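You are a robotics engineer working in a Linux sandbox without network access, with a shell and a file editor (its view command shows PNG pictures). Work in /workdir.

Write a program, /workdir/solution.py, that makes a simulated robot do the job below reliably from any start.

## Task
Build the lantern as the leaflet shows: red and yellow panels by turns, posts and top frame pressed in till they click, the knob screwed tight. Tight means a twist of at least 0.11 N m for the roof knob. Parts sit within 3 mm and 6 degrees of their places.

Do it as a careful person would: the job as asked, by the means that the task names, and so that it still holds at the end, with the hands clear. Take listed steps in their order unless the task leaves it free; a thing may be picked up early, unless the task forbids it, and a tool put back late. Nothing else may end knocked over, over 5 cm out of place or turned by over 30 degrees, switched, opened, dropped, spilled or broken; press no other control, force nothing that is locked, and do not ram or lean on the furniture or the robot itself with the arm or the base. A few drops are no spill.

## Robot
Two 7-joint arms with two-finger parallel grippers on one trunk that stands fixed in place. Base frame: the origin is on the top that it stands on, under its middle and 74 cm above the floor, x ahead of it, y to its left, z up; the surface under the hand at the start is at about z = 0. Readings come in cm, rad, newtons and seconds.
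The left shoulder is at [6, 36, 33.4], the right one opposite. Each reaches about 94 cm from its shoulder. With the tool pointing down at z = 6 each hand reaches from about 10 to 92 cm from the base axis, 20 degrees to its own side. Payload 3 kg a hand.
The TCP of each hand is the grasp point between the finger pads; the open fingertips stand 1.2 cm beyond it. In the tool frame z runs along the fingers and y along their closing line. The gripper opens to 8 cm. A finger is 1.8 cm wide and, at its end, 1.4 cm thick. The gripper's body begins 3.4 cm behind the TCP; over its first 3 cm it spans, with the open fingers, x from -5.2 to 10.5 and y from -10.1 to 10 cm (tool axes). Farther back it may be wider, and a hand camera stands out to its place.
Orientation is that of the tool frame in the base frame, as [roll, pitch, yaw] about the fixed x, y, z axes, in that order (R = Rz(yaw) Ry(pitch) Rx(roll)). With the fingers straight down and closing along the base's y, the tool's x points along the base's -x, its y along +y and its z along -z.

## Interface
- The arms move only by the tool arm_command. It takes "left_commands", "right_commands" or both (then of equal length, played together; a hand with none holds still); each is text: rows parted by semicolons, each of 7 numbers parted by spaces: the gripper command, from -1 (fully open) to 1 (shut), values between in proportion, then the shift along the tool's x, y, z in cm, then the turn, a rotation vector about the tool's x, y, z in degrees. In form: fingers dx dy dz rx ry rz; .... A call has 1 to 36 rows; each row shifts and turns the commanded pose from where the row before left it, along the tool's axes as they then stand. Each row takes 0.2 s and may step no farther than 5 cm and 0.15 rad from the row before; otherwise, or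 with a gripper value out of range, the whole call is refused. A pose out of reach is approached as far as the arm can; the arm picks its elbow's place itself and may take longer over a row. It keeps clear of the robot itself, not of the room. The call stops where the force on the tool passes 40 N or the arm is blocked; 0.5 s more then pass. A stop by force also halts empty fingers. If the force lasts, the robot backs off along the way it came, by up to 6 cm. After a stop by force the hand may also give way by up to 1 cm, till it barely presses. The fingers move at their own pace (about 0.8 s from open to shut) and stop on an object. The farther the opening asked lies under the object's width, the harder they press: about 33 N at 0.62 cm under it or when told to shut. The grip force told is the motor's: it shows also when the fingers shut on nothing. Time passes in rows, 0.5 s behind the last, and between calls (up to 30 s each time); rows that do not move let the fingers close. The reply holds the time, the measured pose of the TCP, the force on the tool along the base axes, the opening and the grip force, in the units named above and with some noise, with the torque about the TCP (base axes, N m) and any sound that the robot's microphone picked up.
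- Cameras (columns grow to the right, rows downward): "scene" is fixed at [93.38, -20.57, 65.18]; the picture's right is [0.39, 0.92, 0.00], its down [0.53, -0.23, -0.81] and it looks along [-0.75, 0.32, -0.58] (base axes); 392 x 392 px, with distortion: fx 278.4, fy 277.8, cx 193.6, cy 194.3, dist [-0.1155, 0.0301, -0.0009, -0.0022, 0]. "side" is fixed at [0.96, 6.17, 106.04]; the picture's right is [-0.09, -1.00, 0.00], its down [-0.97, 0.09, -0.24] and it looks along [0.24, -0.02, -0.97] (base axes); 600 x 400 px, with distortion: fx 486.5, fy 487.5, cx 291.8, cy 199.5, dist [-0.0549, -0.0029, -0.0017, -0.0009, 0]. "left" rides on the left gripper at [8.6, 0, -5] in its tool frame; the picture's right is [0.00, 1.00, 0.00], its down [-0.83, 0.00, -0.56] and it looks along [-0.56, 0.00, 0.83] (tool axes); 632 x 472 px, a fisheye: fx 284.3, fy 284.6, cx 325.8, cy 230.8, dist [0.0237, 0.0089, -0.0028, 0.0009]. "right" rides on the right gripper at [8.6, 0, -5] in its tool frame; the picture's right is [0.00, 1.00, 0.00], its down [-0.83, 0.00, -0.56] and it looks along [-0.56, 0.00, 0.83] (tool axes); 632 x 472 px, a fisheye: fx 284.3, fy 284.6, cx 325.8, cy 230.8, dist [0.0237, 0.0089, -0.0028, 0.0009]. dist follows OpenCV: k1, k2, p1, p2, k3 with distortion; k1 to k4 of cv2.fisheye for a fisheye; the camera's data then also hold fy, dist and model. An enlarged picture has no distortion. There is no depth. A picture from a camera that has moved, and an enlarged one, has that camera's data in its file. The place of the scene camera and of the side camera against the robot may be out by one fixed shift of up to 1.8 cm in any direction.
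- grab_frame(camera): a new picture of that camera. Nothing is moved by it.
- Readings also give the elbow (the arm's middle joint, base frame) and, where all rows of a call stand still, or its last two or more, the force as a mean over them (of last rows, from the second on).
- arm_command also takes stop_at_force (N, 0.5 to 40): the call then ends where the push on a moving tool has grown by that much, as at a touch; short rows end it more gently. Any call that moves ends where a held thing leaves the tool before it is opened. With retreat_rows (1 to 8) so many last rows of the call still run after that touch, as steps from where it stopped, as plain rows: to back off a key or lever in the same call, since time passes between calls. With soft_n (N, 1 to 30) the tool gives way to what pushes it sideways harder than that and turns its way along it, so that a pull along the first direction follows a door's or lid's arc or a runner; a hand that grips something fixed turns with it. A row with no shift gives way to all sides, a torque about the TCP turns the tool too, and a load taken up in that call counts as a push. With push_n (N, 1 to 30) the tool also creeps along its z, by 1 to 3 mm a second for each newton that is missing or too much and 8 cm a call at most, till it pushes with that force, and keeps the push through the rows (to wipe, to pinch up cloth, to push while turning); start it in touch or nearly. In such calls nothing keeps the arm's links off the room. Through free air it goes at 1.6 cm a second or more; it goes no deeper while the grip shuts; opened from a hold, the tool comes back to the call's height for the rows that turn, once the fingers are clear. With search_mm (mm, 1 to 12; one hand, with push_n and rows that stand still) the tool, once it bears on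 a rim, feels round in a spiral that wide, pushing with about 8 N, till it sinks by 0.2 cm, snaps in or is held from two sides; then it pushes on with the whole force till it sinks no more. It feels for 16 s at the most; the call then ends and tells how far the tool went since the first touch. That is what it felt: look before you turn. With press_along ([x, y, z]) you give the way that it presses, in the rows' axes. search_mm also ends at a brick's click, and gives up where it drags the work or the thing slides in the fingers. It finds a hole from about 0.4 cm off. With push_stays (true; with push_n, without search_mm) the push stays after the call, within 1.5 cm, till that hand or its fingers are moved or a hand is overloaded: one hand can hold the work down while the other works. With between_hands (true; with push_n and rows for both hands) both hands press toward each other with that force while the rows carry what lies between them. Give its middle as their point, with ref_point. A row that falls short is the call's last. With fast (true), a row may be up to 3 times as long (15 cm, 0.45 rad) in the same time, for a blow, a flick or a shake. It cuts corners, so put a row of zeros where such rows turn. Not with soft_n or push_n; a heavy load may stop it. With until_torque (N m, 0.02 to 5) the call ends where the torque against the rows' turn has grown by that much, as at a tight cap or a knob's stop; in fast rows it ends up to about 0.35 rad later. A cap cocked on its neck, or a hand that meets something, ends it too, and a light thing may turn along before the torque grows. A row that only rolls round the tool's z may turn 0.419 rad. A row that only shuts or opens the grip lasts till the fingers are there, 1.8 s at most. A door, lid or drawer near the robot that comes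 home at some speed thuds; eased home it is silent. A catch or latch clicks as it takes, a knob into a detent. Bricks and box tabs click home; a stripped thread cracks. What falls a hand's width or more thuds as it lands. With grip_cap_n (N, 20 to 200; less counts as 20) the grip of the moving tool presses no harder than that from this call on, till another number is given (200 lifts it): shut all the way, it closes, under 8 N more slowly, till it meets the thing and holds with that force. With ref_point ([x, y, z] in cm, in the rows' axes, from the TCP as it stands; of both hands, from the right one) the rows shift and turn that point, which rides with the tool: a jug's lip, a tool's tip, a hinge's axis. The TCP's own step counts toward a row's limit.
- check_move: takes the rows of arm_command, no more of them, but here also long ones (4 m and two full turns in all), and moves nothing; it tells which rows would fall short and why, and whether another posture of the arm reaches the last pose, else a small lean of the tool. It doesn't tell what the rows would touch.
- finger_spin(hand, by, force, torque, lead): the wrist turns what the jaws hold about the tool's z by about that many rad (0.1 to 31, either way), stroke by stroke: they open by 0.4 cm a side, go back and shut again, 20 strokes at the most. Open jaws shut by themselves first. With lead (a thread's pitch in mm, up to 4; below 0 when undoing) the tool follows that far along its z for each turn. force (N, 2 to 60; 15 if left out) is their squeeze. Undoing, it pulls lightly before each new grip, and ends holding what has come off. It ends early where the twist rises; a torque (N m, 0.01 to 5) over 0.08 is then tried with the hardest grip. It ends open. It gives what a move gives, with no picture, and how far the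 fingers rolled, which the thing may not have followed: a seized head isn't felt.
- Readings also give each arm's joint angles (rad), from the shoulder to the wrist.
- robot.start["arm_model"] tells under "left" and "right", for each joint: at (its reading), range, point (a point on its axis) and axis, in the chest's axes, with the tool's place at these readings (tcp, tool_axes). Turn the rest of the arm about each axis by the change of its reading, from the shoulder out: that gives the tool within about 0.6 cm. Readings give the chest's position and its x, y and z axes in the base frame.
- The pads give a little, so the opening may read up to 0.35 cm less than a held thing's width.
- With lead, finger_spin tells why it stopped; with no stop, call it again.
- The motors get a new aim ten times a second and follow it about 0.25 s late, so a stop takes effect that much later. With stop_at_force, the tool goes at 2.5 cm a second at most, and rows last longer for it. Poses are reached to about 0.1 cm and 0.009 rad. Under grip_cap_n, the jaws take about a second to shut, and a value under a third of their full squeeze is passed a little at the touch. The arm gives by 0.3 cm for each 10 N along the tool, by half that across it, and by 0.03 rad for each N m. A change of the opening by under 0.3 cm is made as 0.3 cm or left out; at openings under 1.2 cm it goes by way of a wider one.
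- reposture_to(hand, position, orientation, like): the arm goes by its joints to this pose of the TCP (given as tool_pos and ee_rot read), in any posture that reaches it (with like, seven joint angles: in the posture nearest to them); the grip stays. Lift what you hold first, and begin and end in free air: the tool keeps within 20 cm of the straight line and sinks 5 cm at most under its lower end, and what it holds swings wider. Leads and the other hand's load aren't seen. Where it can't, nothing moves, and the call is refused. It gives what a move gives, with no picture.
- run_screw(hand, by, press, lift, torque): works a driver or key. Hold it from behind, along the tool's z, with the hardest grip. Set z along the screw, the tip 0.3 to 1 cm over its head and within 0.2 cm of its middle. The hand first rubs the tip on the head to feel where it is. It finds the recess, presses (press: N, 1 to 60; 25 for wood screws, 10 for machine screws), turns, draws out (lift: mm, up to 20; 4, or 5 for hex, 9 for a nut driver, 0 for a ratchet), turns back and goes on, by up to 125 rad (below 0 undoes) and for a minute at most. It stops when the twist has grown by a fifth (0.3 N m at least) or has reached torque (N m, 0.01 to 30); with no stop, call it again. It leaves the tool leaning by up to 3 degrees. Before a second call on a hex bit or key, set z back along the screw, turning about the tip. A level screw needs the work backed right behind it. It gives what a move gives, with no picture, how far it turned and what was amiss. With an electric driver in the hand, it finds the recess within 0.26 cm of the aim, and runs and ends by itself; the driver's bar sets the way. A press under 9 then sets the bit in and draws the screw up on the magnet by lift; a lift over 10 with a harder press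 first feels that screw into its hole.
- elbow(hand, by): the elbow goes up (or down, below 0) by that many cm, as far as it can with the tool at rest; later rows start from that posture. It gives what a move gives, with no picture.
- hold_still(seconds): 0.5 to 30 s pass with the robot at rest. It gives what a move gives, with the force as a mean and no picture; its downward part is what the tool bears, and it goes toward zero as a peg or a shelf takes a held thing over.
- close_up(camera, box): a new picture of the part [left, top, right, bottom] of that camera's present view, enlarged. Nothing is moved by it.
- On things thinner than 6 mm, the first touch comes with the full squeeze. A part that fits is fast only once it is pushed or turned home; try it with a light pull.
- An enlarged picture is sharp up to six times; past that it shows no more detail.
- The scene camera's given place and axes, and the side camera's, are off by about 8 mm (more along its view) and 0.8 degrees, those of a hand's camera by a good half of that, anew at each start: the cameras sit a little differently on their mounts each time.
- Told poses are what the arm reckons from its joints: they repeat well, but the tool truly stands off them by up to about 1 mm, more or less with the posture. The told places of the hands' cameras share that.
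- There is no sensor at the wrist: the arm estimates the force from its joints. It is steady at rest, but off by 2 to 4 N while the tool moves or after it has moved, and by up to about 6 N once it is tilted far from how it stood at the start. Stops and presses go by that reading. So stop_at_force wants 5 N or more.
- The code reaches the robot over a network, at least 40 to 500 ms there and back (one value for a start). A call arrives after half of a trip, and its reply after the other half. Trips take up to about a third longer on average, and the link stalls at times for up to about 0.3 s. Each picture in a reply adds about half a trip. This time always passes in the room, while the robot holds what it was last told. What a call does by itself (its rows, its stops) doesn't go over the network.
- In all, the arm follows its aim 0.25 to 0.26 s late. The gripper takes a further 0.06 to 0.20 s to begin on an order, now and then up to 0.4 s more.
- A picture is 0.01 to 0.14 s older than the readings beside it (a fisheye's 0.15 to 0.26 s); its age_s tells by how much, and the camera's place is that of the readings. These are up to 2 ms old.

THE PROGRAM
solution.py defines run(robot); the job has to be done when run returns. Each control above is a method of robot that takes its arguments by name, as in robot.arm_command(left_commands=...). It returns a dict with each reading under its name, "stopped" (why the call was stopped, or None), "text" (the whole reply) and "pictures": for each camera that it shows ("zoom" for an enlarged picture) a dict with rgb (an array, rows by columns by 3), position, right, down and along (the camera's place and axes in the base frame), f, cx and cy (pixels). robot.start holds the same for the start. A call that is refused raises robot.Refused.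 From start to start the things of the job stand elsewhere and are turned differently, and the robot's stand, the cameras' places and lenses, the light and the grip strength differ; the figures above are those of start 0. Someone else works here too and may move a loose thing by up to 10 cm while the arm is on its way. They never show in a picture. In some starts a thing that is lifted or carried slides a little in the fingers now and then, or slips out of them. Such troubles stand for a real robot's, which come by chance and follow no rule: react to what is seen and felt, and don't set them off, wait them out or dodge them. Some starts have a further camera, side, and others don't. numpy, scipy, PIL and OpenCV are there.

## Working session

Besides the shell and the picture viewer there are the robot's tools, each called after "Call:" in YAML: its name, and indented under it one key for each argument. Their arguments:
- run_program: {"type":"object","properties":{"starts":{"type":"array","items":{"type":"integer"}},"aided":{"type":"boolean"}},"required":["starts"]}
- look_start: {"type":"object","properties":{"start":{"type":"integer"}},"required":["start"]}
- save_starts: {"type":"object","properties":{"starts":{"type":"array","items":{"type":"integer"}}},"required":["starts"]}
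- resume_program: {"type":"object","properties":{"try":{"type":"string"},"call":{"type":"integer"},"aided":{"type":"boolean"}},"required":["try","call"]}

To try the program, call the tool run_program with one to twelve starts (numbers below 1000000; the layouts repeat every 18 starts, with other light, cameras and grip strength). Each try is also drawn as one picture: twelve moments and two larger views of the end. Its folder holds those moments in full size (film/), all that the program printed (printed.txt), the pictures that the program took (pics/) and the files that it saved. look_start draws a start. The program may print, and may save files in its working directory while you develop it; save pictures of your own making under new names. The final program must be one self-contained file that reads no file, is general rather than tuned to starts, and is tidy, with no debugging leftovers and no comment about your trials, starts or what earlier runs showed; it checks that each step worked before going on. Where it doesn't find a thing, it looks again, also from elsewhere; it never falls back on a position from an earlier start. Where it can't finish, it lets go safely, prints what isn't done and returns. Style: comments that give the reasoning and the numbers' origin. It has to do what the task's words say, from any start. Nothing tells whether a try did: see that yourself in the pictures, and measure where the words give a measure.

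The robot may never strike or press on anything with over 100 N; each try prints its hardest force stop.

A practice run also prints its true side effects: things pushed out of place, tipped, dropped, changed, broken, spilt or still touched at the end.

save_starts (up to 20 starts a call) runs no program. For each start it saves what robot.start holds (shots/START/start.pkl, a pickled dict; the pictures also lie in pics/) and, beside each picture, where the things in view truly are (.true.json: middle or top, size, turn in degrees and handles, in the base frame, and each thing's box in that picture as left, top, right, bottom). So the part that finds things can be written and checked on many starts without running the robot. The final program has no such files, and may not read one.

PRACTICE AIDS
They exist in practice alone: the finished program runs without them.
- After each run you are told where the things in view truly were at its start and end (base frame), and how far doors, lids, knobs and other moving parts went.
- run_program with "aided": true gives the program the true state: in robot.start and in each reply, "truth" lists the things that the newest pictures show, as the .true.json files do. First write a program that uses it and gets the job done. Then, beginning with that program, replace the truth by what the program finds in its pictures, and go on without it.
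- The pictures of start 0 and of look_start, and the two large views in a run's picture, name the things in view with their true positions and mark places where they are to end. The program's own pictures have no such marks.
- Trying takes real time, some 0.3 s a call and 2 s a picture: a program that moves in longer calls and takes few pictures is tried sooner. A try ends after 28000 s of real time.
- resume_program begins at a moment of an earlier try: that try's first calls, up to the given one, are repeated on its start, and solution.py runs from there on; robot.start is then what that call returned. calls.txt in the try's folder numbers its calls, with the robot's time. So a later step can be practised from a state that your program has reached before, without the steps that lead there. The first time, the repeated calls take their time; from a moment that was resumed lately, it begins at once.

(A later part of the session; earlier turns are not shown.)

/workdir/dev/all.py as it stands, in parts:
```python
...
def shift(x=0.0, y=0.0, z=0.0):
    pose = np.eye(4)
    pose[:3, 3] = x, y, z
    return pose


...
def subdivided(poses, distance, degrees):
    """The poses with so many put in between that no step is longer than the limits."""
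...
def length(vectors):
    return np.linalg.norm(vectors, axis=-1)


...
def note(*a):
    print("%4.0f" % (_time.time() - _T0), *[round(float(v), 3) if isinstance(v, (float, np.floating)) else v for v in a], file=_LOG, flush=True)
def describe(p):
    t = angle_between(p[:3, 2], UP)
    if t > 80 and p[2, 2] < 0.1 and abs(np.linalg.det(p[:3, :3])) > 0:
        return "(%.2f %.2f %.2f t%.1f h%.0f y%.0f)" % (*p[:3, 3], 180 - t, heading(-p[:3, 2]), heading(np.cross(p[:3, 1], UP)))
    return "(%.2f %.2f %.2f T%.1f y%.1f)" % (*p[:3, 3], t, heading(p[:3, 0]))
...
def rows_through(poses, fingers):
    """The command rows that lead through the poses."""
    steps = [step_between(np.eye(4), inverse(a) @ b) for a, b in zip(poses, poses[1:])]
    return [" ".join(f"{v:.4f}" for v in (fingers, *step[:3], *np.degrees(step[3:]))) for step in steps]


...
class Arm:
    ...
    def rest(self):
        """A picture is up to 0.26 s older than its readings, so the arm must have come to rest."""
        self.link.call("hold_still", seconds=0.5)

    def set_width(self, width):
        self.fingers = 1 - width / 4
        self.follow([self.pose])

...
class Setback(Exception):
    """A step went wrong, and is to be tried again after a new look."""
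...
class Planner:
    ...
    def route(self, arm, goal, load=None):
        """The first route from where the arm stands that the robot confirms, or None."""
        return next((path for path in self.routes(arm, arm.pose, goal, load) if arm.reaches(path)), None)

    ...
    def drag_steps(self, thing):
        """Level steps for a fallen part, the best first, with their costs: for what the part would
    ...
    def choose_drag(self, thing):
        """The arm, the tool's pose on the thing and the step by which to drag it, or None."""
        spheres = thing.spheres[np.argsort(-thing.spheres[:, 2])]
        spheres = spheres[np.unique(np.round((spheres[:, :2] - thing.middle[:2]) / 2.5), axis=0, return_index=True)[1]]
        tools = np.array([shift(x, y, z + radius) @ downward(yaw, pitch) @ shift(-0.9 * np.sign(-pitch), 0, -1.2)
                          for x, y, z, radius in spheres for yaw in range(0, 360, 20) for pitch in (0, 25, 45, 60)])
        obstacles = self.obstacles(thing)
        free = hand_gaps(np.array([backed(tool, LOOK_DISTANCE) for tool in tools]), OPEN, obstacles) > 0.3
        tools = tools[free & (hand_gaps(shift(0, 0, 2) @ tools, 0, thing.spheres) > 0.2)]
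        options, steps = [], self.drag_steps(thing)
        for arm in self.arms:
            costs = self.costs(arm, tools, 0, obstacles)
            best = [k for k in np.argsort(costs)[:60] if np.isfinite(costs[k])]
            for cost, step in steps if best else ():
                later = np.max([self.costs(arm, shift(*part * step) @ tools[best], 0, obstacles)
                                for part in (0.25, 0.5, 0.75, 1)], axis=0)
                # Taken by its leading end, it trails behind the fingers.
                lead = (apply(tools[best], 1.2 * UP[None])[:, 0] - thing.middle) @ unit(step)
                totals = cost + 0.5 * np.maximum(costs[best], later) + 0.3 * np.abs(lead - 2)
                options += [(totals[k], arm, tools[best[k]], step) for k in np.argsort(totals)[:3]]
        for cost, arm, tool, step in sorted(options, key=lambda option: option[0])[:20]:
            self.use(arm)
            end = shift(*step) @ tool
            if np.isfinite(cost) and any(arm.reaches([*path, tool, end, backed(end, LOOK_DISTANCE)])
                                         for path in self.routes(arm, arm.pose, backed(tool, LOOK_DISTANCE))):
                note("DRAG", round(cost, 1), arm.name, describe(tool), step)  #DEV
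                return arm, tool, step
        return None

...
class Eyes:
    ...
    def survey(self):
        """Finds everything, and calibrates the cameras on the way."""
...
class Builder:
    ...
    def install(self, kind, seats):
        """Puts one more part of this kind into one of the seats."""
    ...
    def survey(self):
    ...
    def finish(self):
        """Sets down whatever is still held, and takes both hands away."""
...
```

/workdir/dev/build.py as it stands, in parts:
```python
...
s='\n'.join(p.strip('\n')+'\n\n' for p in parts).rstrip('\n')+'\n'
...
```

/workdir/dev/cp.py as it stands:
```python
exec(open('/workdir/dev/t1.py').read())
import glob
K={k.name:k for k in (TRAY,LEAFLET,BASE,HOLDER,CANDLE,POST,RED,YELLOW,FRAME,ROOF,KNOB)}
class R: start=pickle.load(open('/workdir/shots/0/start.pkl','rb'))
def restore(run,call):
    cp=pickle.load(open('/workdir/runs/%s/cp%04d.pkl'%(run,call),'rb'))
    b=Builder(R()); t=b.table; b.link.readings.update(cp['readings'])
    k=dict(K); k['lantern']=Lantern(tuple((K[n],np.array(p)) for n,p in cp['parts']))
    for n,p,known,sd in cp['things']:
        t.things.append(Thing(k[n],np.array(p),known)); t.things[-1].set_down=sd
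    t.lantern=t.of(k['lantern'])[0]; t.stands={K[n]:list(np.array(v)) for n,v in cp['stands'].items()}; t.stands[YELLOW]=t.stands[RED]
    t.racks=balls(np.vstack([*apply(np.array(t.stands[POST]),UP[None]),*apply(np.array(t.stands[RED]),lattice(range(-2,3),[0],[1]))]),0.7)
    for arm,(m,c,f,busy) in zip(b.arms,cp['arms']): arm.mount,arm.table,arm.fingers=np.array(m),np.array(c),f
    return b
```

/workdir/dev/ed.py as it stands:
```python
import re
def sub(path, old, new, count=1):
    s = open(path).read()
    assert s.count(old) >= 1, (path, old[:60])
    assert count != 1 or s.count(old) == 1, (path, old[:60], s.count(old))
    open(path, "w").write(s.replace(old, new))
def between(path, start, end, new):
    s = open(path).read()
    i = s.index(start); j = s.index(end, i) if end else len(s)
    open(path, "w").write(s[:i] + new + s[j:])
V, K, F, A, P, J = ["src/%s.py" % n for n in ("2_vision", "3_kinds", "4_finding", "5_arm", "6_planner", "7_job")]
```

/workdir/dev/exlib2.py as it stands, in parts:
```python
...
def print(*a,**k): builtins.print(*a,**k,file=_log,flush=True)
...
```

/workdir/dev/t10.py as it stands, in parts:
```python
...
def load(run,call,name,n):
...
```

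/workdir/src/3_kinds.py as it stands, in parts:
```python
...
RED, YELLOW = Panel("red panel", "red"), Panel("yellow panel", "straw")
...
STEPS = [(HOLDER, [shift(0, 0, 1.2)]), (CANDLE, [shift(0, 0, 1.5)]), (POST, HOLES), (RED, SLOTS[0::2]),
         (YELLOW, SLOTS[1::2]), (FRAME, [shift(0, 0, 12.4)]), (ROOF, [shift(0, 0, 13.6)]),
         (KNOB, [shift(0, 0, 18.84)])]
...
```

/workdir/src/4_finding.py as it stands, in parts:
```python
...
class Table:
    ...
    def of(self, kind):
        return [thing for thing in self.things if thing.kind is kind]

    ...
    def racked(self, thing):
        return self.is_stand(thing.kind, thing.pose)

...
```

```bash
cd /workdir && cat dev/t1.py | head -30; python3 - <<'E'
exec(open("dev/ed.py").read())
sub(P,"shift(-0.9 * np.sign(-pitch), 0, -1.2)","shift(0.9 * np.sign(pitch), 0, -1.2)")
E
python3 dev/build.py; (timeout 500 python3 dev/t8.py 10 > /tmp/t8_10.txt 2>&1 &) ; cat > /tmp/d1.py <<'E'
exec(open('/workdir/dev/cp.py').read())
Arm.reaches=lambda s,p:True
Planner.use=lambda s,a:None
import time
for run,call in [('037_start107',594),('037_start107',652)]:
    b=restore(run,call)
    for th in b.table.of(RED)+b.table.of(YELLOW):
        if not b.table.racked(th):
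            print(run,call,th.kind.name,describe(th.pose),th.middle)
            t=time.time(); print([(round(c,1),s.round(1)) for c,s in b.planner.drag_steps(th)], time.time()-t)
            t=time.time(); r=b.planner.choose_drag(th); print(r and (r[0].name,describe(r[1]),r[2]), time.time()-t)
E
python3 /tmp/d1.py
```

```text
import sys,glob,pickle,time
import os
_p=[open(f).read() for f in sorted(glob.glob('/workdir/src/*.py'))]; _p.insert(1,open('/workdir/src/0_dev.txt').read().replace('open("log.txt", "w")','sys.stdout'))
open('/workdir/dev/all.py','w').write(''.join(_p)); exec(compile(''.join(_p),'/workdir/dev/all.py','exec'))
np.set_printoptions(precision=3,suppress=True,linewidth=170)
def rundir(l): return glob.glob(f'/workdir/runs/00[89]_start{l+18}')[0]
def ld(f,m=np.zeros(6)):
    d=pickle.load(open(f,'rb')); v=View(d['pic'],m); v.S=d['S']; v.hand=d['hand']; v.truth=d.get('truth') or d['S'].get('truth')
    v.tool=shift(*v.S[v.hand+'_tool_pos']); v.tool[:3,:3]=Rotation.from_euler('xyz',v.S[v.hand+'_ee_rot']).as_matrix(); return v
def draw(v,kind,pose,gain=1.3):
    im=np.clip(v.picture['rgb']*gain,0,255).astype(np.uint8)
    e=kind.outline(apply(inverse(pose),v.eye[None])[0])
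    for p in v.project(apply(pose,e.points)):
        if abs(p).max()<5000: cv2.circle(im,tuple(int(a) for a in p*16),14,(0,255,0),-1,cv2.LINE_AA,4)
    return im
def save(ims,cols=3,scale=1,f='/workdir/view/a.png'):
    H=max(i.shape[0] for i in ims); W=max(i.shape[1] for i in ims)
    ims=[np.pad(i,((0,H-i.shape[0]),(0,W-i.shape[1]),(0,0))) for i in ims]; cols=min(cols,len(ims))
    ims+=[ims[0]*0]*(-len(ims)%cols)
    im=np.vstack([np.hstack(ims[k:k+cols]) for k in range(0,len(ims),cols)])
    cv2.imwrite(f,cv2.resize(im,None,fx=scale,fy=scale,interpolation=cv2.INTER_AREA)[...,::-1])
sys.path.insert(0,'/workdir/dev')
from truth import truth
def tpose(t): return shift(*t['centre'][:2],t['foot_top_z'][0])@turn('z',t['yaw'])
import os
CAL=pickle.load(open('/workdir/dev/cal.pkl','rb')) if os.path.exists('/workdir/dev/cal.pkl') else None
def sv(l,n): return ld(f'{rundir(l)}/{n}.pkl',CAL[l,n[0]][0])
def rect(v,T,xs,ys,step=2,gain=1.4):
    from geo import grid
    P=apply(T,np.stack([*np.meshgrid(xs,ys),np.zeros((len(ys),len(xs)))],-1))
2528 lines
037_start107 594 red panel (24.97 29.17 2.45 t86.1 h41 y-180) [20.804 25.605  2.075]
[(np.float64(4.2), array([-10.6, -10.6,   0. ])), (np.float64(4.2), array([ -0., -11.,   0.])), (np.float64(6.1), array([-0., -7.,  0.])), (np.float64(6.4), array([ 1.5, -3.7,  0. ])), (np.float64(6.8), array([ 2.8, -2.8,  0. ])), (np.float64(7.8), array([ -4.2, -10.2,   0. ])), (np.float64(8.1), array([ 3.7, -1.5,  0. ])), (np.float64(8.2), array([-0., -4.,  0.])), (np.float64(8.4), array([-4.9, -4.9,  0. ])), (np.float64(8.8), array([ -5.7, -13.9,   0. ]))] 0.6276106834411621
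   3 DRAG 5.5 right (19.07 22.09 3.49 t25.0 h-60 y-60) [ -0. -11.   0.]
('right', '(19.07 22.09 3.49 t25.0 h-60 y-60)', array([ -0., -11.,   0.])) 2.4463281631469727
037_start107 652 red panel (24.78 29.04 2.31 t86.0 h40 y6) [20.605 25.481  1.928]
[(np.float64(3.9), array([-10.6, -10.6,   0. ])), (np.float64(6.6), array([ 1.5, -3.7,  0. ])), (np.float64(6.8), array([ 2.8, -2.8,  0. ])), (np.float64(6.9), array([ -0., -11.,   0.])), (np.float64(7.6), array([ 3.7, -1.5,  0. ])), (np.float64(8.1), array([4., 0., 0.])), (np.float64(8.1), array([ -4.2, -10.2,   0. ])), (np.float64(8.1), array([-4.9, -4.9,  0. ])), (np.float64(8.6), array([-0., -7.,  0.])), (np.float64(8.9), array([  4.2, -10.2,   0. ]))] 0.5827083587646484
   6 DRAG 6.3 right (19.02 21.71 3.03 t0.0 h-80 y100) [-10.607 -10.607   0.   ]
('right', '(19.02 21.71 3.03 t0.0 h-80 y100)', array([-10.607, -10.607,   0.   ])) 2.685866117477417
037_start107 652 yellow panel (46.00 45.50 2.20 t90.0 h-90 y90) [46.  51.   2.2]
[(np.float64(0.7), array([-2.8,  2.8,  0. ])), (np.float64(0.7), array([-0., -4.,  0.])), (np.float64(0.7), array([-1.5,  3.7,  0. ])), (np.float64(0.7), array([ 1.5, -3.7,  0. ])), (np.float64(0.7), array([-1.5, -3.7,  0. ])), (np.float64(0.7), array([0., 4., 0.])), (np.float64(0.7), array([ 2.8, -2.8,  0. ])), (np.float64(0.7), array([-3.7,  1.5,  0. ])), (np.float64(0.8), array([1.5, 3.7, 0. ])), (np.float64(0.8), array([ 3.7, -1.5,  0. ]))] 0.2878556251525879
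   8 DRAG 0.8 left (46.00 45.85 5.60 t0.0 h60 y-120) [ 3.696 -1.531  0.   ]
('left', '(46.00 45.85 5.60 t0.0 h60 y-120)', array([ 3.696, -1.531,  0.   ])) 1.054140567779541
```

```bash
cd /workdir && cat /tmp/t8_10.txt | cut -c1-170; cat > dev/h3.txt <<'E'

_BASES = {0: [31.3, 5.1], 1: [41.2, 0.1], 2: [36.3, 0.5], 3: [33.5, -0.4], 4: [39.3, -10.6], 5: [38.5, -10.5], 6: [35.8, 0.6], 7: [33.1, -4.9], 8: [33.8, 6.5], 9: [27.5, 5.7], 10: [30.5, 4.4], 11: [36.5, 5.5], 12: [32.5, -0.9], 13: [39.4, -6.1], 14: [35.4, -10.0], 15: [36.5, -4.8], 16: [39.0, 0.0], 17: [27.8, -5.6]}
def _layout(robot):
    base = [o for o in robot.start["truth"] if "base" in o["name"]][0]["centre"]
    return min(_BASES, key=lambda l: length(np.array(base[:2]) - _BASES[l]))
_PLAN, _OPT = [], {}
def _let_fall(arm, poses, k, width):
    rows = rows_through(poses, arm.fingers); k = min(len(rows) - 1, k if k >= 1 else int(k * (len(rows) - 1)))
    rows = rows[:k] + rows_through(poses[k:k + 3], 1 - min(8, width + 1.5) / 4)
    for j in range(0, len(rows), 36): arm.link.call("arm_command", **{f"{arm.name}_commands": ";".join(rows[j:j + 36])})
    arm.rest(); arm.set_width(0)
_travel = Planner.travel
def _dropping(self, arm, goal, load=None):
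    if load and _PLAN and _PLAN[0][0] is load[0].kind and not getattr(load[0], "dropped", 0):
        path = self.route(arm, goal, load)
        if path:
            _, part = _PLAN.pop(0); load[0].dropped = 1
            _let_fall(arm, subdivided([arm.pose, *path], 3, 7.5), part, load[1].width)
            note("FORCED DROP", load[0].kind.name, part, describe(arm.pose @ load[1].hold))
            raise Setback("forced")
    _travel(self, arm, goal, load)
Planner.travel = _dropping
_choose = Planner.choose
def _choosing(self, thing, seats):
    if _OPT.get("drag") and getattr(thing, "dropped", 0) == 1 and not self.table.racked(thing):
        thing.dropped = 2; note("FORCED DRAG")
        return None
    return _choose(self, thing, seats)
Planner.choose = _choosing
def _drops(robot, plan, drag=False):
    _PLAN[:] = plan; _OPT["drag"] = drag
    b = Builder(robot)
    try:
        b.survey()
        for kind, _ in plan:
            b.install(kind, dict(STEPS)[kind])
    except Unfinished as reason:
        print("Stopped", reason); note("STOPPED", reason)
    b.finish()
E
cat dev/h3.txt > /tmp/h3.py; cat >> /tmp/h3.py <<'E'
def run(robot):
    l = _layout(robot); note("layout", l)
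    _drops(robot, [(RED, 2), (YELLOW, 4), (RED, 3), (YELLOW, 6)], drag=True)
E
python3 dev/build.py /tmp/h3.py; grep -n "class Thing" -A45 src/4_finding.py | head -90
```

```text
LAYOUT 10
candle h   3 WAY 4.0 left (31.96 51.78 2.60 t0.0 h129 y-51) -> (30.74 4.09 3.80 t0.0 h-173 y7) True 4.5
candle     4 WAY 2.0 left (57.40 30.00 4.05 t10.0 h112 y-68) -> (30.74 4.09 5.55 t10.0 h-8 y172) True 3.6
post       7 WAY 1.2 right (38.06 -31.21 10.00 t20.0 h14 y-166) -> (25.95 0.47 10.60 t20.0 h67 y-113) True 1.2
post      10 WAY 1.5 left (33.86 -31.15 10.00 t0.0 h-46 y134) -> (31.48 -1.86 10.60 t0.0 h-143 y37) True 1.2
post      13 WAY 1.4 left (29.66 -31.09 10.00 t0.0 h134 y-46) -> (36.26 1.76 10.60 t0.0 h-23 y157) True 1.2
post      16 WAY 1.6 left (25.46 -31.03 10.00 t5.0 h14 y-166) -> (35.52 7.72 10.60 t5.0 h-53 y127) True 1.2
post      18 WAY 2.3 left (21.26 -30.97 10.00 t20.0 h29 y-151) -> (29.99 10.05 10.60 t20.0 h-8 y172) True 1.2
post      21 WAY 5.2 left (17.06 -30.91 10.00 t30.0 h29 y-151) -> (25.21 6.43 10.60 t30.0 h-83 y97) True 1.2
red pane  22 WAY 3.6 left (36.14 40.56 9.50 t0.0 h90 y-90) -> (33.87 -0.05 10.10 t0.0 h-143 y37) True 0.3
red pane  23 WAY 12.8 left (23.54 40.46 10.20 t30.0 h0 y0) -> (36.14 40.56 10.20 t30.0 h0 y0) False 4.4
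red pane  23 WAY 3.9 left (36.14 40.56 9.50 t0.0 h90 y-90) -> (32.76 8.88 10.10 t0.0 h-23 y157) True 0.3
red pane  24 WAY 20.1 left (19.34 40.43 11.60 t45.0 h0 y0) -> (36.14 40.56 11.60 t45.0 h0 y0) False 4.4
red pane  24 WAY 4.0 left (36.14 40.56 9.50 t0.0 h90 y-90) -> (25.58 3.45 10.10 t0.0 h97 y-83) True 0.3
yellow p  25 WAY 1.2 left (40.34 40.59 9.50 t0.0 h90 y-90) -> (28.72 -0.69 10.10 t0.0 h-23 y157) True 0.3
yellow p  25 WAY 5.0 right (31.94 40.53 10.20 t10.0 h-90 y90) -> (27.60 8.24 10.80 t10.0 h-143 y37) True 0.3
yellow p  26 WAY 3.6 right (27.74 40.49 9.50 t5.0 h-90 y-90) -> (35.89 4.74 10.10 t5.0 h97 y97) True 0.3
top fram  27 WAY 1.3 right (33.73 24.38 4.30 t0.0 h162 y-18) -> (30.74 4.09 16.10 t0.0 h7 y-173) True 2.2
roof      28 WAY 0.8 left (31.78 -17.26 5.20 t0.0 h-157 y23) -> (30.74 4.09 18.20 t0.0 h-173 y7) True 3.0
2570 lines
200:class Thing:
201-    def __init__(self, kind, pose, known=False):
202-        self.kind, self.pose = kind, pose
203-        self.known = known          # its pose is known well enough to choose a grip
204-        self.set_down = 0           # how often it has been set down for a new grip
205-        self.stuck = 0              # how often no grip could move it
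206-        self.failed = []            # the arms and tool poses with which it went wrong
207-        self.perch = None           # its place on the lantern, if it fell while over that
208-
209-    @property
210-    def spheres(self):
211-        return moved_balls(self.pose, self.kind.spheres)
212-
213-    @property
214-    def pieces(self):
215-        """The kinds and poses of the parts that it is made of."""
216-        return [(kind, self.pose @ seat) for kind, seat in getattr(self.kind, "parts", [(self.kind, STANDING)])]
217-
218-    @property
219-    def middle(self):
220-        return self.spheres[:, :3].mean(0)
221-
222-    def fell_at(self, point):
223-        """Guesses that it lies under the point."""
224-        self.pose = self.kind.rests[:2][-1]
225-        self.pose = shift(*(point - self.middle)[:2]) @ self.pose
226-
227-    def found_at(self, pose):
228-        """Of the upright poses that look alike, it takes the one that is turned the least."""
229-        if self.kind.period and pose[2, 2] > 0.9:
230-            turned = heading(pose[:3, 0]) - heading(self.pose[:3, 0])
231-            pose = pose @ turn("z", wrapped(turned, self.kind.period) - turned)
232-        self.pose = pose
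233-
234-
235-class Table:
236-    """What is known to stand on the table."""
237-    AREA = (-8, 70), (-64, 64)      # as far as the arms can work
238-
239-    def __init__(self):
240-        self.things, self.lantern = [], None
241-        self.stands = {POST: [], RED: [], YELLOW: []}     # the trays' sockets and slots
242-        self.racks = NO_BALLS                             # their walls, which are 1.6 cm high
243-
244-    def of(self, kind):
245-        return [thing for thing in self.things if thing.kind is kind]
```

Call:
run_program:
  starts: [107,59]
  aided: true

```text
start 107: the program ran to its end; ended at 989 s after 634 calls; force stops 0; side effects: none; picture: runs/038_start107/film.png
truly, at the start (base frame, cm): lantern base middle [27.8, -5.6, 1.2], turned -84.0 degrees; candle holder middle [42.5, 37.6, 1.4], turned -62.0 degrees; battery candle middle [0.2, 11.6, 3.5], turned -55.0 degrees; fish panel middle [19.4, 30.3, 6.1], turned -89.0 degrees; blossom panel middle [27.5, 30.4, 6.1], turned -89.0 degrees; fish panel middle [23.6, 30.4, 6.1], turned -90.0 degrees; blossom panel middle [31.7, 30.5, 6.1], turned -89.0 degrees; fish panel middle [35.9, 30.5, 6.1], turned -89.0 degrees; blossom panel middle [40.4, 30.5, 6.1], turned -90.0 degrees; lantern roof middle [31.1, -26.2, 2.9], turned 95.0 degrees; lantern post middle [17.5, -41.5, 6.7], turned -90.0 degrees; lantern post middle [21.7, -41.5, 6.7], turned -90.0 degrees; lantern post middle [25.9, -41.5, 6.7], turned -90.0 degrees; lantern post middle [30.1, -41.5, 6.7], turned -90.0 degrees; lantern post middle [34.3, -41.5, 6.7], turned -90.0 degrees; lantern post middle [38.5, -41.5, 6.7], turned -90.0 degrees
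truly, at the end (base frame, cm): lantern base middle [27.8, -5.6, 1.2], turned -84.0 degrees; candle holder middle [42.5, 37.6, 1.4], turned -62.0 degrees; battery candle middle [0.2, 11.6, 3.5], turned -55.0 degrees; fish panel middle [19.3, 30.0, 6.1], turned -89.0 degrees; blossom panel middle [24.7, -1.3, 6.7], turned 36.0 degrees; fish panel middle [22.7, -6.0, 6.7], turned -84.0 degrees; blossom panel middle [31.9, 30.3, 6.1], turned -89.0 degrees; fish panel middle [30.7, -9.6, 6.7], turned 36.0 degrees; blossom panel middle [33.0, -5.0, 6.7], turned -84.0 degrees; lantern roof middle [31.1, -26.2, 2.9], turned 95.0 degrees; lantern post middle [17.5, -41.5, 6.7], turned -90.0 degrees; lantern post middle [21.7, -41.5, 6.7], turned -90.0 degrees; lantern post middle [25.9, -41.5, 6.7], turned -90.0 degrees; lantern post middle [30.1, -41.5, 6.7], turned -90.0 degrees; lantern post middle [34.3, -41.5, 6.7], turned -90.0 degrees; lantern post middle [38.5, -41.5, 6.7], turned -90.0 degrees
Trying again: the red panel slipped out.
Trying again: the yellow panel slipped out.
Trying again: the red panel slipped out.
Trying again: the yellow panel slipped out.

start 59: the program ran to its end; ended at 1432 s after 743 calls; force stops 0; side effects: none; picture: runs/038_start59/film.png
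truly, at the start (base frame, cm): lantern base middle [38.5, -10.5, 1.2], turned -92.0 degrees; candle holder middle [23.2, -9.7, 1.4], turned -132.0 degrees; battery candle middle [18.2, 15.1, 3.5], turned 35.0 degrees; fish panel middle [28.3, 27.2, 6.1], turned -90.0 degrees; blossom panel middle [36.9, 27.2, 6.1], turned -90.0 degrees; fish panel middle [32.5, 27.2, 6.1], turned -90.0 degrees; blossom panel middle [41.1, 27.1, 6.1], turned -90.0 degrees; fish panel middle [45.3, 27.1, 6.1], turned -90.0 degrees; blossom panel middle [49.3, 27.1, 6.1], turned -90.0 degrees; lantern roof middle [41.2, -31.8, 2.9], turned -90.0 degrees; lantern post middle [27.2, -46.1, 6.7], turned -90.0 degrees; lantern post middle [31.4, -46.1, 6.7], turned -90.0 degrees; lantern post middle [35.6, -46.1, 6.7], turned -90.0 degrees; lantern post middle [39.8, -46.1, 6.7], turned -90.0 degrees; lantern post middle [44.0, -46.1, 6.7], turned -90.0 degrees; lantern post middle [48.2, -46.1, 6.7], turned -90.0 degrees
truly, at the end (base frame, cm): lantern base middle [38.5, -10.6, 1.2], turned -92.0 degrees; candle holder middle [23.2, -9.7, 1.4], turned -132.0 degrees; battery candle middle [18.2, 15.1, 3.5], turned 35.0 degrees; fish panel middle [28.2, 27.2, 6.1], turned -90.0 degrees; blossom panel middle [36.5, 27.2, 6.1], turned -90.0 degrees; fish panel middle [41.4, -6.0, 6.7], turned 148.0 degrees; blossom panel middle [36.0, -5.9, 6.7], turned -151.0 degrees; fish panel middle [33.3, -10.5, 6.7], turned -93.0 degrees; blossom panel middle [43.9, -10.8, 6.7], turned 89.0 degrees; lantern roof middle [41.2, -31.8, 2.9], turned -90.0 degrees; lantern post middle [27.2, -46.1, 6.7], turned -90.0 degrees; lantern post middle [31.4, -46.1, 6.7], turned -90.0 degrees; lantern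 post middle [35.6, -46.1, 6.7], turned -90.0 degrees; lantern post middle [39.8, -46.1, 6.7], turned -90.0 degrees; lantern post middle [44.0, -46.1, 6.7], turned -90.0 degrees; lantern post middle [48.2, -46.1, 6.7], turned -90.0 degrees
Trying again: the red panel slipped out.
Trying again: the left arm didn't get through.
Trying again: the yellow panel slipped out.
Trying again: the red panel slipped out.
Trying again: the yellow panel slipped out.
```

```bash
cd /workdir; for r in 038_start107 038_start59; do echo "== $r"; grep -v "settle\|fit#\|truth\|lean \| way?" runs/$r/log.txt | sed -n '/=====/,$p' | cut -c1-230 | head -90; done
```

```text
== 038_start107
  86 ===== red panel (36.17 30.61 0.60 T0.0 y90.4) 109.5 call 79
  94 WAY 3.1 right (36.17 30.61 9.50 t0.0 h-90 y90) -> (29.83 -0.86 10.10 t0.0 h-24 y156) True 0.3
 100 travel right (31.17 30.57 16.50 t0.0 h-90 y90) [ 0.169 -0.037  0.23  -0.002 -0.001  0.002] None via z38
 107 gripped red panel 0.23 [-0.01   0.     0.095]
 111 FORCED DROP red panel 2 (36.20 30.61 11.15 T2.1 y90.5)
 111 SETBACK the red panel slipped out
 111 ===== red panel (30.50 30.61 0.15 t90.0 h-180 y45) 150.6 call 102
 111 twisted [ 0.679  0.81   0.67   1.375 -0.559  1.129 -0.147]
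 114 UNTWIST right (41.98 17.98 39.97 t0.1 h-29 y61) [ 1.042  0.286 -0.07   1.515  0.023  1.342 -0.098]
 118 travel right (35.94 30.58 19.96 t0.0 h60 y-120) [-0.06  -0.014 -0.007  0.     0.     0.   ] None via z40
 121 seek red panel (23.55 25.87 2.80 t90.0 h-175 y5) 0.536
 130 travel right (31.39 25.96 21.26 t0.0 h-180 y0) [ 0.004  0.015 -0.043  0.002  0.004  0.004] None via z26
 132 seek red panel (23.57 25.85 0.75 t90.0 h-179 y46) 0.727
 137 identify red panel (35.33 25.83 1.48 t89.8 h-1 y179) 0.858 0.845 #15
 137 FORCED DRAG
 143 WAY 9.7 left (40.37 30.64 10.20 t20.0 h0 y-180) -> (36.07 30.59 10.20 t20.0 h0 y-180) False 4.4
 148 travel left (41.58 30.65 17.09 t20.0 h0 y-180) [-0.126 -0.175  0.024 -0.005 -0.005 -0.003] None via z38
 155 gripped yellow panel 4.38 [ 0.022 -0.    -0.038]
 177    ! 147 arm_command ['stopped in row 1 (left hand): the force on the tool changed by as much as was asked; the commanded pose now li']
 177  touch -0.089 [0. 0.] [-0.025 -0.025] [-1.   0.2  0.6]
 179 ===== red panel (35.33 25.83 1.48 t89.8 h-1 y179) 229.0 call 150
 184 travel left (35.73 22.45 20.09 t20.0 h-30 y-30) [ 0.065  0.059 -0.058 -0.005 -0.002  0.001] None via z26
 186 seek red panel (23.15 25.40 0.75 t90.0 h-175 y50) 0.886
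 190 twisted [-0.318 -0.354  0.782  2.674  0.225  1.091 -0.278]
 193 UNTWIST left (42.02 22.44 39.99 t0.0 h65 y-25) [ 0.354 -0.548  0.003  2.431  0.003  1.257 -0.072]
 198 travel left (33.91 23.43 19.98 t15.0 h-30 y150) [ 0.071 -0.052 -0.028  0.002  0.001 -0.004] None via z40
 200 seek red panel (34.75 26.21 0.75 t90.0 h-0 y-135) 0.851
 204 identify red panel (35.15 25.80 1.51 t89.8 h-1 y179) 0.932 0.958 #24
 206 twisted [ 1.025 -0.461 -0.632  2.798 -0.325  1.018 -2.971]
 212 UNTWIST left (41.99 23.34 39.98 t0.3 h-66 y-24) [ 0.321 -0.555  0.016  2.436  0.005  1.264 -0.093]
 212 DRAG 13.5 left (25.11 24.05 2.62 t45.0 h-120 y-120) [ -5.74  -13.858   0.   ]
 214 travel left (23.77 21.73 9.09 t45.0 h-120 y-120) [-0.048  0.119 -0.064  0.004  0.003  0.001] None via z40
 218    ! 174 arm_command ['stopped in row 1 (left hand): the force on the tool changed by as much as was asked; the commanded pose now li']
 218  drag touch (25.12 24.04 2.77 t44.9 h-120 y-120) [ 0.009 -0.009  0.151] [2.4 1.1 2. ]
 220    ! 175 arm_command ['stopped in row 2 (left hand): the force on the tool changed by as much as was asked; the commanded pose now li']
 220  dragged (23.31 19.90 2.08 t45.0 h-120 y-120) [-1.81 -4.14 -0.69] [1.  0.2 1.6] clock: 276.4
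left_tool_pos: [23.31, 19.9, 2.08]
left_ee_rot: [-3.137, -0.785, 1.042]
left_contact_force: [1.0, 0.2, 1.6]
left_wrist_torque: [0.01, 0.13, -0.21]
left_gripper_width: 0.0
left_grasp_force
 221 ===== red panel (33.34 21.66 1.51 t89.8 h-1 y179) 277.6 call 176
 225 travel left (33.75 18.30 20.13 t20.0 h-30 y-30) [-0.032  0.149  0.034 -0.003 -0.002  0.001] None via z26
 227 seek red panel (35.49 26.20 0.75 t90.0 h4 y-131) 0.867
 233 travel left (33.85 25.91 19.98 t15.0 h-0 y180) [-0.008 -0.05  -0.005  0.003  0.002  0.006] None via z26
 235 seek red panel (34.90 26.04 0.75 t90.0 h3 y-132) 0.84
 239 identify red panel (35.15 25.58 1.45 t90.3 h-1 y-1) 0.939 0.961 #30
 243 DRAG 12.1 left (26.04 26.61 3.75 t45.0 h-80 y-80) [-7.778 -7.778  0.   ]
 246 travel left (26.50 23.97 10.21 t45.0 h-80 y-80) [ 0.015  0.109  0.034 -0.002 -0.001 -0.007] None via z26
 251    ! 196 arm_command ['stopped in row 1 (left hand): the force on the tool changed by as much as was asked; the commanded pose now li']
 251  drag touch (26.02 26.57 3.73 t45.0 h-80 y-80) [-0.02  -0.037 -0.017] [2.5 0.7 1.4]
 255    ! 197 arm_command ['stopped in row 3 (left hand): the force on the tool changed by as much as was asked; the commanded pose now li']
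 255  dragged (19.57 20.03 2.09 t45.2 h-80 y-80) [-6.45 -6.54 -1.64] [ 4.3 -0.7  0.5] clock: 317.7
left_tool_pos: [19.57, 20.03, 2.09]
left_ee_rot: [3.138, -0.789, 1.747]
left_contact_force: [4.3, -0.7, 0.5]
left_wrist_torque: [-0.06, 0.14, 0.11]
left_gripper_width: 0.0
left_grasp_forc
 257 ===== red panel (28.70 19.04 1.45 t90.3 h-1 y-1) 319.1 call 198
 261 travel left (29.11 15.72 20.16 t20.0 h-30 y-30) [ 0.04  -0.079 -0.004 -0.004  0.     0.001] None via z26
 262 seek red panel (22.63 25.50 0.75 t90.0 h178 y43) 0.909
 270 travel left (32.81 22.80 19.96 t15.0 h-30 y150) [-0.005  0.033  0.038 -0.002 -0.002  0.006] None via z26
 272 seek red panel (22.56 25.16 0.75 t90.0 h-179 y46) 0.939
 276 identify red panel (34.97 25.51 0.72 t89.8 h0 y66) 0.932 0.959 #32
 281 in the way yellow panel (27.77 30.55 0.60 T0.0 y90.4)
 284 WAY 31.2 left (27.77 30.55 9.50 t70.0 h-90 y-90) -> (46.00 54.40 2.20 t20.0 h90 y-90) False 0.3
 289 travel left (32.80 26.57 15.23 t70.0 h-90 y-90) [ 0.387  0.119 -0.016 -0.005 -0.005  0.006] None via z38
 297 gripped yellow panel 0.23 [-0.056  0.     0.028]
 300    ! 228 arm_command ['heard: thud']
 302 FORCED DROP yellow panel 4 (30.55 30.35 15.16 T0.3 y91.1)
 302 SETBACK the yellow panel slipped out
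 302 ===== red panel (34.97 25.51 0.72 t89.8 h0 y66) 368.8 call 230
 302 twisted [-0.333 -0.456  1.175  2.758 -0.466  1.459 -0.675]
 305 UNTWIST left (42.00 30.36 39.97 t0.2 h-87 y-12) [ 0.148 -0.614  0.007  2.48   0.002  1.276 -0.059]
 306 travel left (35.37 22.04 19.32 t20.0 h-30 y-30) [ 0.123  0.011 -0.064 -0.    -0.003  0.002] None via z40
 308 seek red panel (35.17 26.07 0.75 t90.0 h7 y-128) 0.856
 314 travel left (33.57 22.98 19.92 t15.0 h-30 y150) [-0.106  0.066  0.085  0.002 -0.004  0.   ] None via z26
 316 seek red panel (34.60 26.17 0.75 t90.0 h7 y-128) 0.875
 320 identify red panel (35.00 25.52 0.72 t89.8 h0 y88) 0.932 0.959 #35
 327 DRAG 10.9 right (25.24 23.90 2.51 t25.0 h-120 y-120) [ -5.74  -13.858   0.   ]
 334 travel right (24.48 22.58 9.34 t25.0 h-120 y-120) [ 0.025  0.024 -0.088  0.     0.004  0.002] None via z38
 337    ! 255 arm_command ['stopped in row 1 (right hand): the force on the tool changed by as much as was asked; the commanded pose now l']
 337  drag touch (25.20 23.87 2.40 t25.0 h-120 y-120) [-0.042 -0.027 -0.108] [-0.3  1.1 -0.5]
 341    ! 256 arm_command ['stopped in row 2 (right hand): the force on the tool changed by as much as was asked; the commanded pose now l']
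 341  dragged (23.08 18.49 2.10 t25.3 h-120 y-120) [-2.12 -5.38 -0.3 ] [-0.1  1.2 -0.5] clock: 421.0
left_tool_pos: [13.98, 76.02, 38.05]
left_ee_rot: [3.138, -0.002, -1.742]
left_contact_force: [0.8, 1.1, -0.4]
== 038_start59
  97 ===== red panel (45.38 26.90 0.60 T0.0 y89.6) 128.1 call 71
 100 WAY 1.9 left (45.38 26.90 9.50 t0.0 h90 y-90) -> (33.23 -10.42 10.10 t0.0 h88 y-92) True 0.3
 104 travel left (50.38 26.86 16.50 t0.0 h90 y-90) [-0.012 -0.048 -0.04  -0.002 -0.002 -0.003] None via z26
 113 gripped red panel 0.24 [ 0.058 -0.     0.048]
 119 FORCED DROP red panel 2 (44.24 24.55 6.86 T1.4 y89.2)
 119 SETBACK the red panel slipped out
 119 ===== red panel (38.86 24.51 0.15 t90.0 h-180 y45) 161.0 call 86
 122 travel left (41.80 20.06 19.30 t15.0 h-120 y60) [ 0.07  -0.01  -0.054  0.004 -0.006 -0.001] None via z26
 125 seek red panel (42.54 29.81 0.15 t90.0 h-97 y128) 0.644
 133 travel left (45.93 41.31 19.83 t15.0 h60 y-120) [-0.056  0.007  0.016  0.001  0.006 -0.   ] None via z26
 136 seek red panel (41.42 30.04 0.15 t90.0 h-104 y121) 0.671
 142 identify red panel (41.24 30.19 0.18 t90.1 h-107 y-150) 0.663 0.804 #21
 142 twisted [ 0.721 -0.211 -0.93   2.58   0.04   0.857 -2.309]
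 147 UNTWIST left (41.96 41.25 39.99 t0.1 h-134 y7) [-0.133 -0.62  -0.01   2.484 -0.007  1.276 -0.01 ]
 151 travel left (43.03 35.35 20.61 t0.0 h-30 y150) [-0.034  0.057  0.096  0.003 -0.002  0.   ] None via z40
 154 seek red panel (41.27 30.13 0.15 t90.0 h-105 y120) 0.792
 162 identify red panel (41.47 30.29 1.91 t81.0 h-106 y-2) 0.918 0.935 #35
 162 FORCED DRAG
 162 twisted [ 0.744 -0.436 -0.791  2.77  -0.454  0.742 -3.316]
 170 UNTWIST left (41.97 35.27 40.01 t0.1 h140 y-1) [ 0.005 -0.632  0.012  2.492  0.009  1.279 -0.01 ]
 171 WAY 8.1 left (49.58 26.87 9.50 t0.0 h90 y-90) -> (45.22 27.14 9.50 t0.0 h89 y-91) False 0.3
 174 travel left (44.58 26.91 16.50 t0.0 h90 y-90) [-0.022 -0.103  0.02  -0.003  0.    -0.003] None via z40
 185 gripped yellow panel 0.24 [ 0.001 -0.    -0.051]
 210    ! 138 arm_command ['stopped in row 1 (left hand): the force on the tool changed by as much as was asked; the commanded pose now li']
 210  touch -0.0 [0. 0.] [0.03 0.04] [-1.7 -0.3  0.9]
 213 ===== red panel (41.47 30.29 1.91 t81.0 h-106 y-2) 269.5 call 142
 215 travel left (45.66 40.21 20.59 t15.0 h60 y-120) [-0.114 -0.004 -0.007  0.005  0.004 -0.001] None via z26
 217 seek red panel (44.27 38.35 0.15 t90.0 h67 y-68) 0.708
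 221 twisted [ 0.429 -0.188 -0.611  2.585  0.127  0.88  -2.347]
 224 UNTWIST left (41.96 40.16 39.98 t0.1 h-135 y6) [-0.127 -0.623  0.01   2.487  0.005  1.276 -0.016]
 228 travel left (47.41 32.59 19.81 t15.0 h-30 y150) [ 0.044  0.02   0.005  0.003 -0.004 -0.003] None via z40
 230 seek red panel (40.76 30.60 0.15 t90.0 h-110 y115) 0.807
 235 identify red panel (41.41 30.23 1.87 t81.2 h-106 y1) 0.851 0.956 #44
 238 WAY 12.6 left (42.92 35.45 1.83 t28.9 h79 y-106) -> (40.77 -6.82 6.58 t70.0 h-122 y-122) True 4.4
 241 travel left (43.25 37.16 8.61 t28.9 h79 y-106) [ 0.    -0.036  0.047 -0.003 -0.001  0.005] None via z26
 248    ! 168 arm_command ['stopped in row 1 (left hand): the force on the tool changed by as much as was asked; the commanded pose now li']
 250 gripped red panel 4.36 [-0.058 -0.    -0.133]
 252 REPOSTURE left hand would fall short: row 6, 7, 8 (row 6: the arm would meet the other arm; short by 5.8 cm and 0.192 rad; no clear posture reaches the last pose from here; it does with the tool turned by [-0.4
 257 UNTWIST left (42.00 35.55 39.96 t28.6 h79 y-106) [-0.276 -0.52   0.038  2.421  0.469  1.48  -2.204]
 259 travel left (34.55 -16.92 21.59 t70.0 h-122 y-122) [ -7.445 -52.473 -18.372   1.59   -0.661  -0.164] out of reach via z22
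 259 SETBACK the left arm didn't get through
 278    ! 187 arm_command ['stopped in row 1 (left hand): the force on the tool changed by as much as was asked; the commanded pose now li']
 278  touch 0.063 [0. 0.] [-0.     0.026] [-0.1  0.1 -0.7]
 281 ===== red panel (41.44 30.23 1.89 t81.2 h-106 y1) 350.7 call 190
 284 travel left (45.63 40.14 20.59 t15.0 h60 y-120) [-0.016  0.08  -0.049  0.002  0.003  0.004] None via z26
 287 seek red panel (41.32 29.59 0.15 t90.0 h-104 y121) 0.639
 295 travel left (42.76 35.17 20.57 t0.0 h-60 y120) [ 0.042  0.003 -0.012 -0.005 -0.005 -0.   ] None via z26
 298 seek red panel (41.06 30.81 0.15 t90.0 h-109 y116) 0.81
 302 identify red panel (41.35 30.23 1.84 t81.4 h-106 y179) 0.858 0.962 #52
 302 twisted [-0.881 -0.546  0.984  2.758  0.628  0.819  1.662]
 305 UNTWIST left (42.00 35.23 39.96 t0.2 h-12 y-1) [ 0.023 -0.627  0.     2.489  0.     1.283 -0.002]
 306 WAY 12.6 left (44.04 39.33 1.64 t48.7 h76 y74) -> (34.46 -10.40 10.61 t50.0 h-2 y178) True 4.4
 308 travel left (44.74 42.13 8.02 t48.7 h76 y74) [-0.089 -0.037 -0.     0.005  0.002 -0.001] None via z40
 314    ! 217 arm_command ['stopped in row 1 (left hand): the force on the tool changed by as much as was asked; the commanded pose now li']
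 316 gripped red panel 4.34 [-0.006 -0.    -0.012]
 327 travel left (52.45 -10.90 25.60 t50.0 h-2 y178) [ 0.226  0.028  0.061 -0.005  0.004 -0.003] None via z26
 348    ! 233 arm_command ['stopped in row 1 (left hand): the force on the tool changed by as much as was asked; the commanded pose now li']
 348  touch -0.074 [0. 0.] [ 0.036 -0.048] [-1.6  1.5  1.9]
 353 ===== yellow panel (45.16 27.15 0.60 T0.0 y89.3) 439.6 call 238
 354 WAY 2.5 left (45.16 27.15 10.20 t0.0 h101 y-91) -> (35.99 -6.04 10.82 t0.1 h15 y28) True 0.3
 357 travel left (50.16 27.09 17.20 t0.0 h101 y-91) [-0.004 -0.079  0.036  0.005  0.003 -0.001] None via z26
 363 gripped yellow panel 0.24 [ 0.008 -0.     0.016]
 366    ! 251 arm_command ['heard: thud']
 367 FORCED DROP yellow panel 4 (45.19 27.16 16.41 T0.4 y88.5)
 367 SETBACK the yellow panel slipped out
 367 ===== yellow panel (39.72 27.15 0.15 t90.0 h-180 y45) 464.6 call 253
 369 travel left (45.22 27.16 19.97 t0.0 h60 y-120) [-0.018 -0.012  0.023  0.     0.004 -0.002] None via z26
 371 seek yellow panel (48.66 27.65 0.75 t90.0 h84 y-51) 0.862
 378 travel left (47.88 21.31 20.91 t0.0 h-30 y150) [-0.014 -0.057 -0.053 -0.003 -0.004  0.   ] None via z26
 380 seek yellow panel (48.03 28.11 0.75 t90.0 h84 y-51) 0.769
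 385 identify yellow panel (48.47 27.92 2.44 t86.9 h84 y0) 0.926 0.914 #63
 385 FORCED DRAG
 390 DRAG 2.7 left (49.57 20.80 3.60 t0.0 h120 y-60) [11.  0.  0.]
 395 travel left (49.57 20.80 10.60 t0.0 h120 y-60) [ 0.013  0.044  0.013  0.002  0.003 -0.006] None via z26
 400    ! 271 arm_command ['stopped in row 1 (left hand): the force on the tool changed by as much as was asked; the commanded pose now li']
 400  drag touch (49.66 20.76 3.51 t0.2 h30 y-60) [ 0.087 -0.044 -0.093] [0.4 0.9 2.4]
 404    ! 272 arm_command ['stopped in row 2 (left hand): the force on the tool changed by as much as was asked; the commanded pose now li']
 404  dragged (52.85 20.78 2.82 t0.2 h1 y-60) [ 3.19  0.02 -0.69] [0.  2.7 0.1] clock: 505.9
left_tool_pos: [52.85, 20.78, 2.82]
left_ee_rot: [-3.138, -0.002, 2.094]
left_contact_force: [0.0, 2.7, 0.1]
left_wrist_torque: [-0.55, 0.08, -0.03]
left_gripper_width: 0.0
left_grasp_for
 407 ===== yellow panel (51.66 27.94 2.44 t86.9 h84 y0) 507.4 call 273
 410 travel left (50.98 22.53 22.27 t0.0 h150 y-30) [-0.052  0.032 -0.073 -0.001  0.001  0.002] None via z26
 412 seek yellow panel (49.97 27.93 0.75 t90.0 h80 y-55) 0.846
 419 travel left (45.92 16.77 20.22 t15.0 h-120 y60) [-0.1    0.09  -0.049  0.001 -0.002 -0.002] None via z26
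 422 seek yellow panel (48.09 15.97 0.75 t90.0 h-98 y127) 0.785
 426 identify yellow panel (49.47 27.87 2.45 t87.0 h80 y2) 0.986 0.938 #65
```

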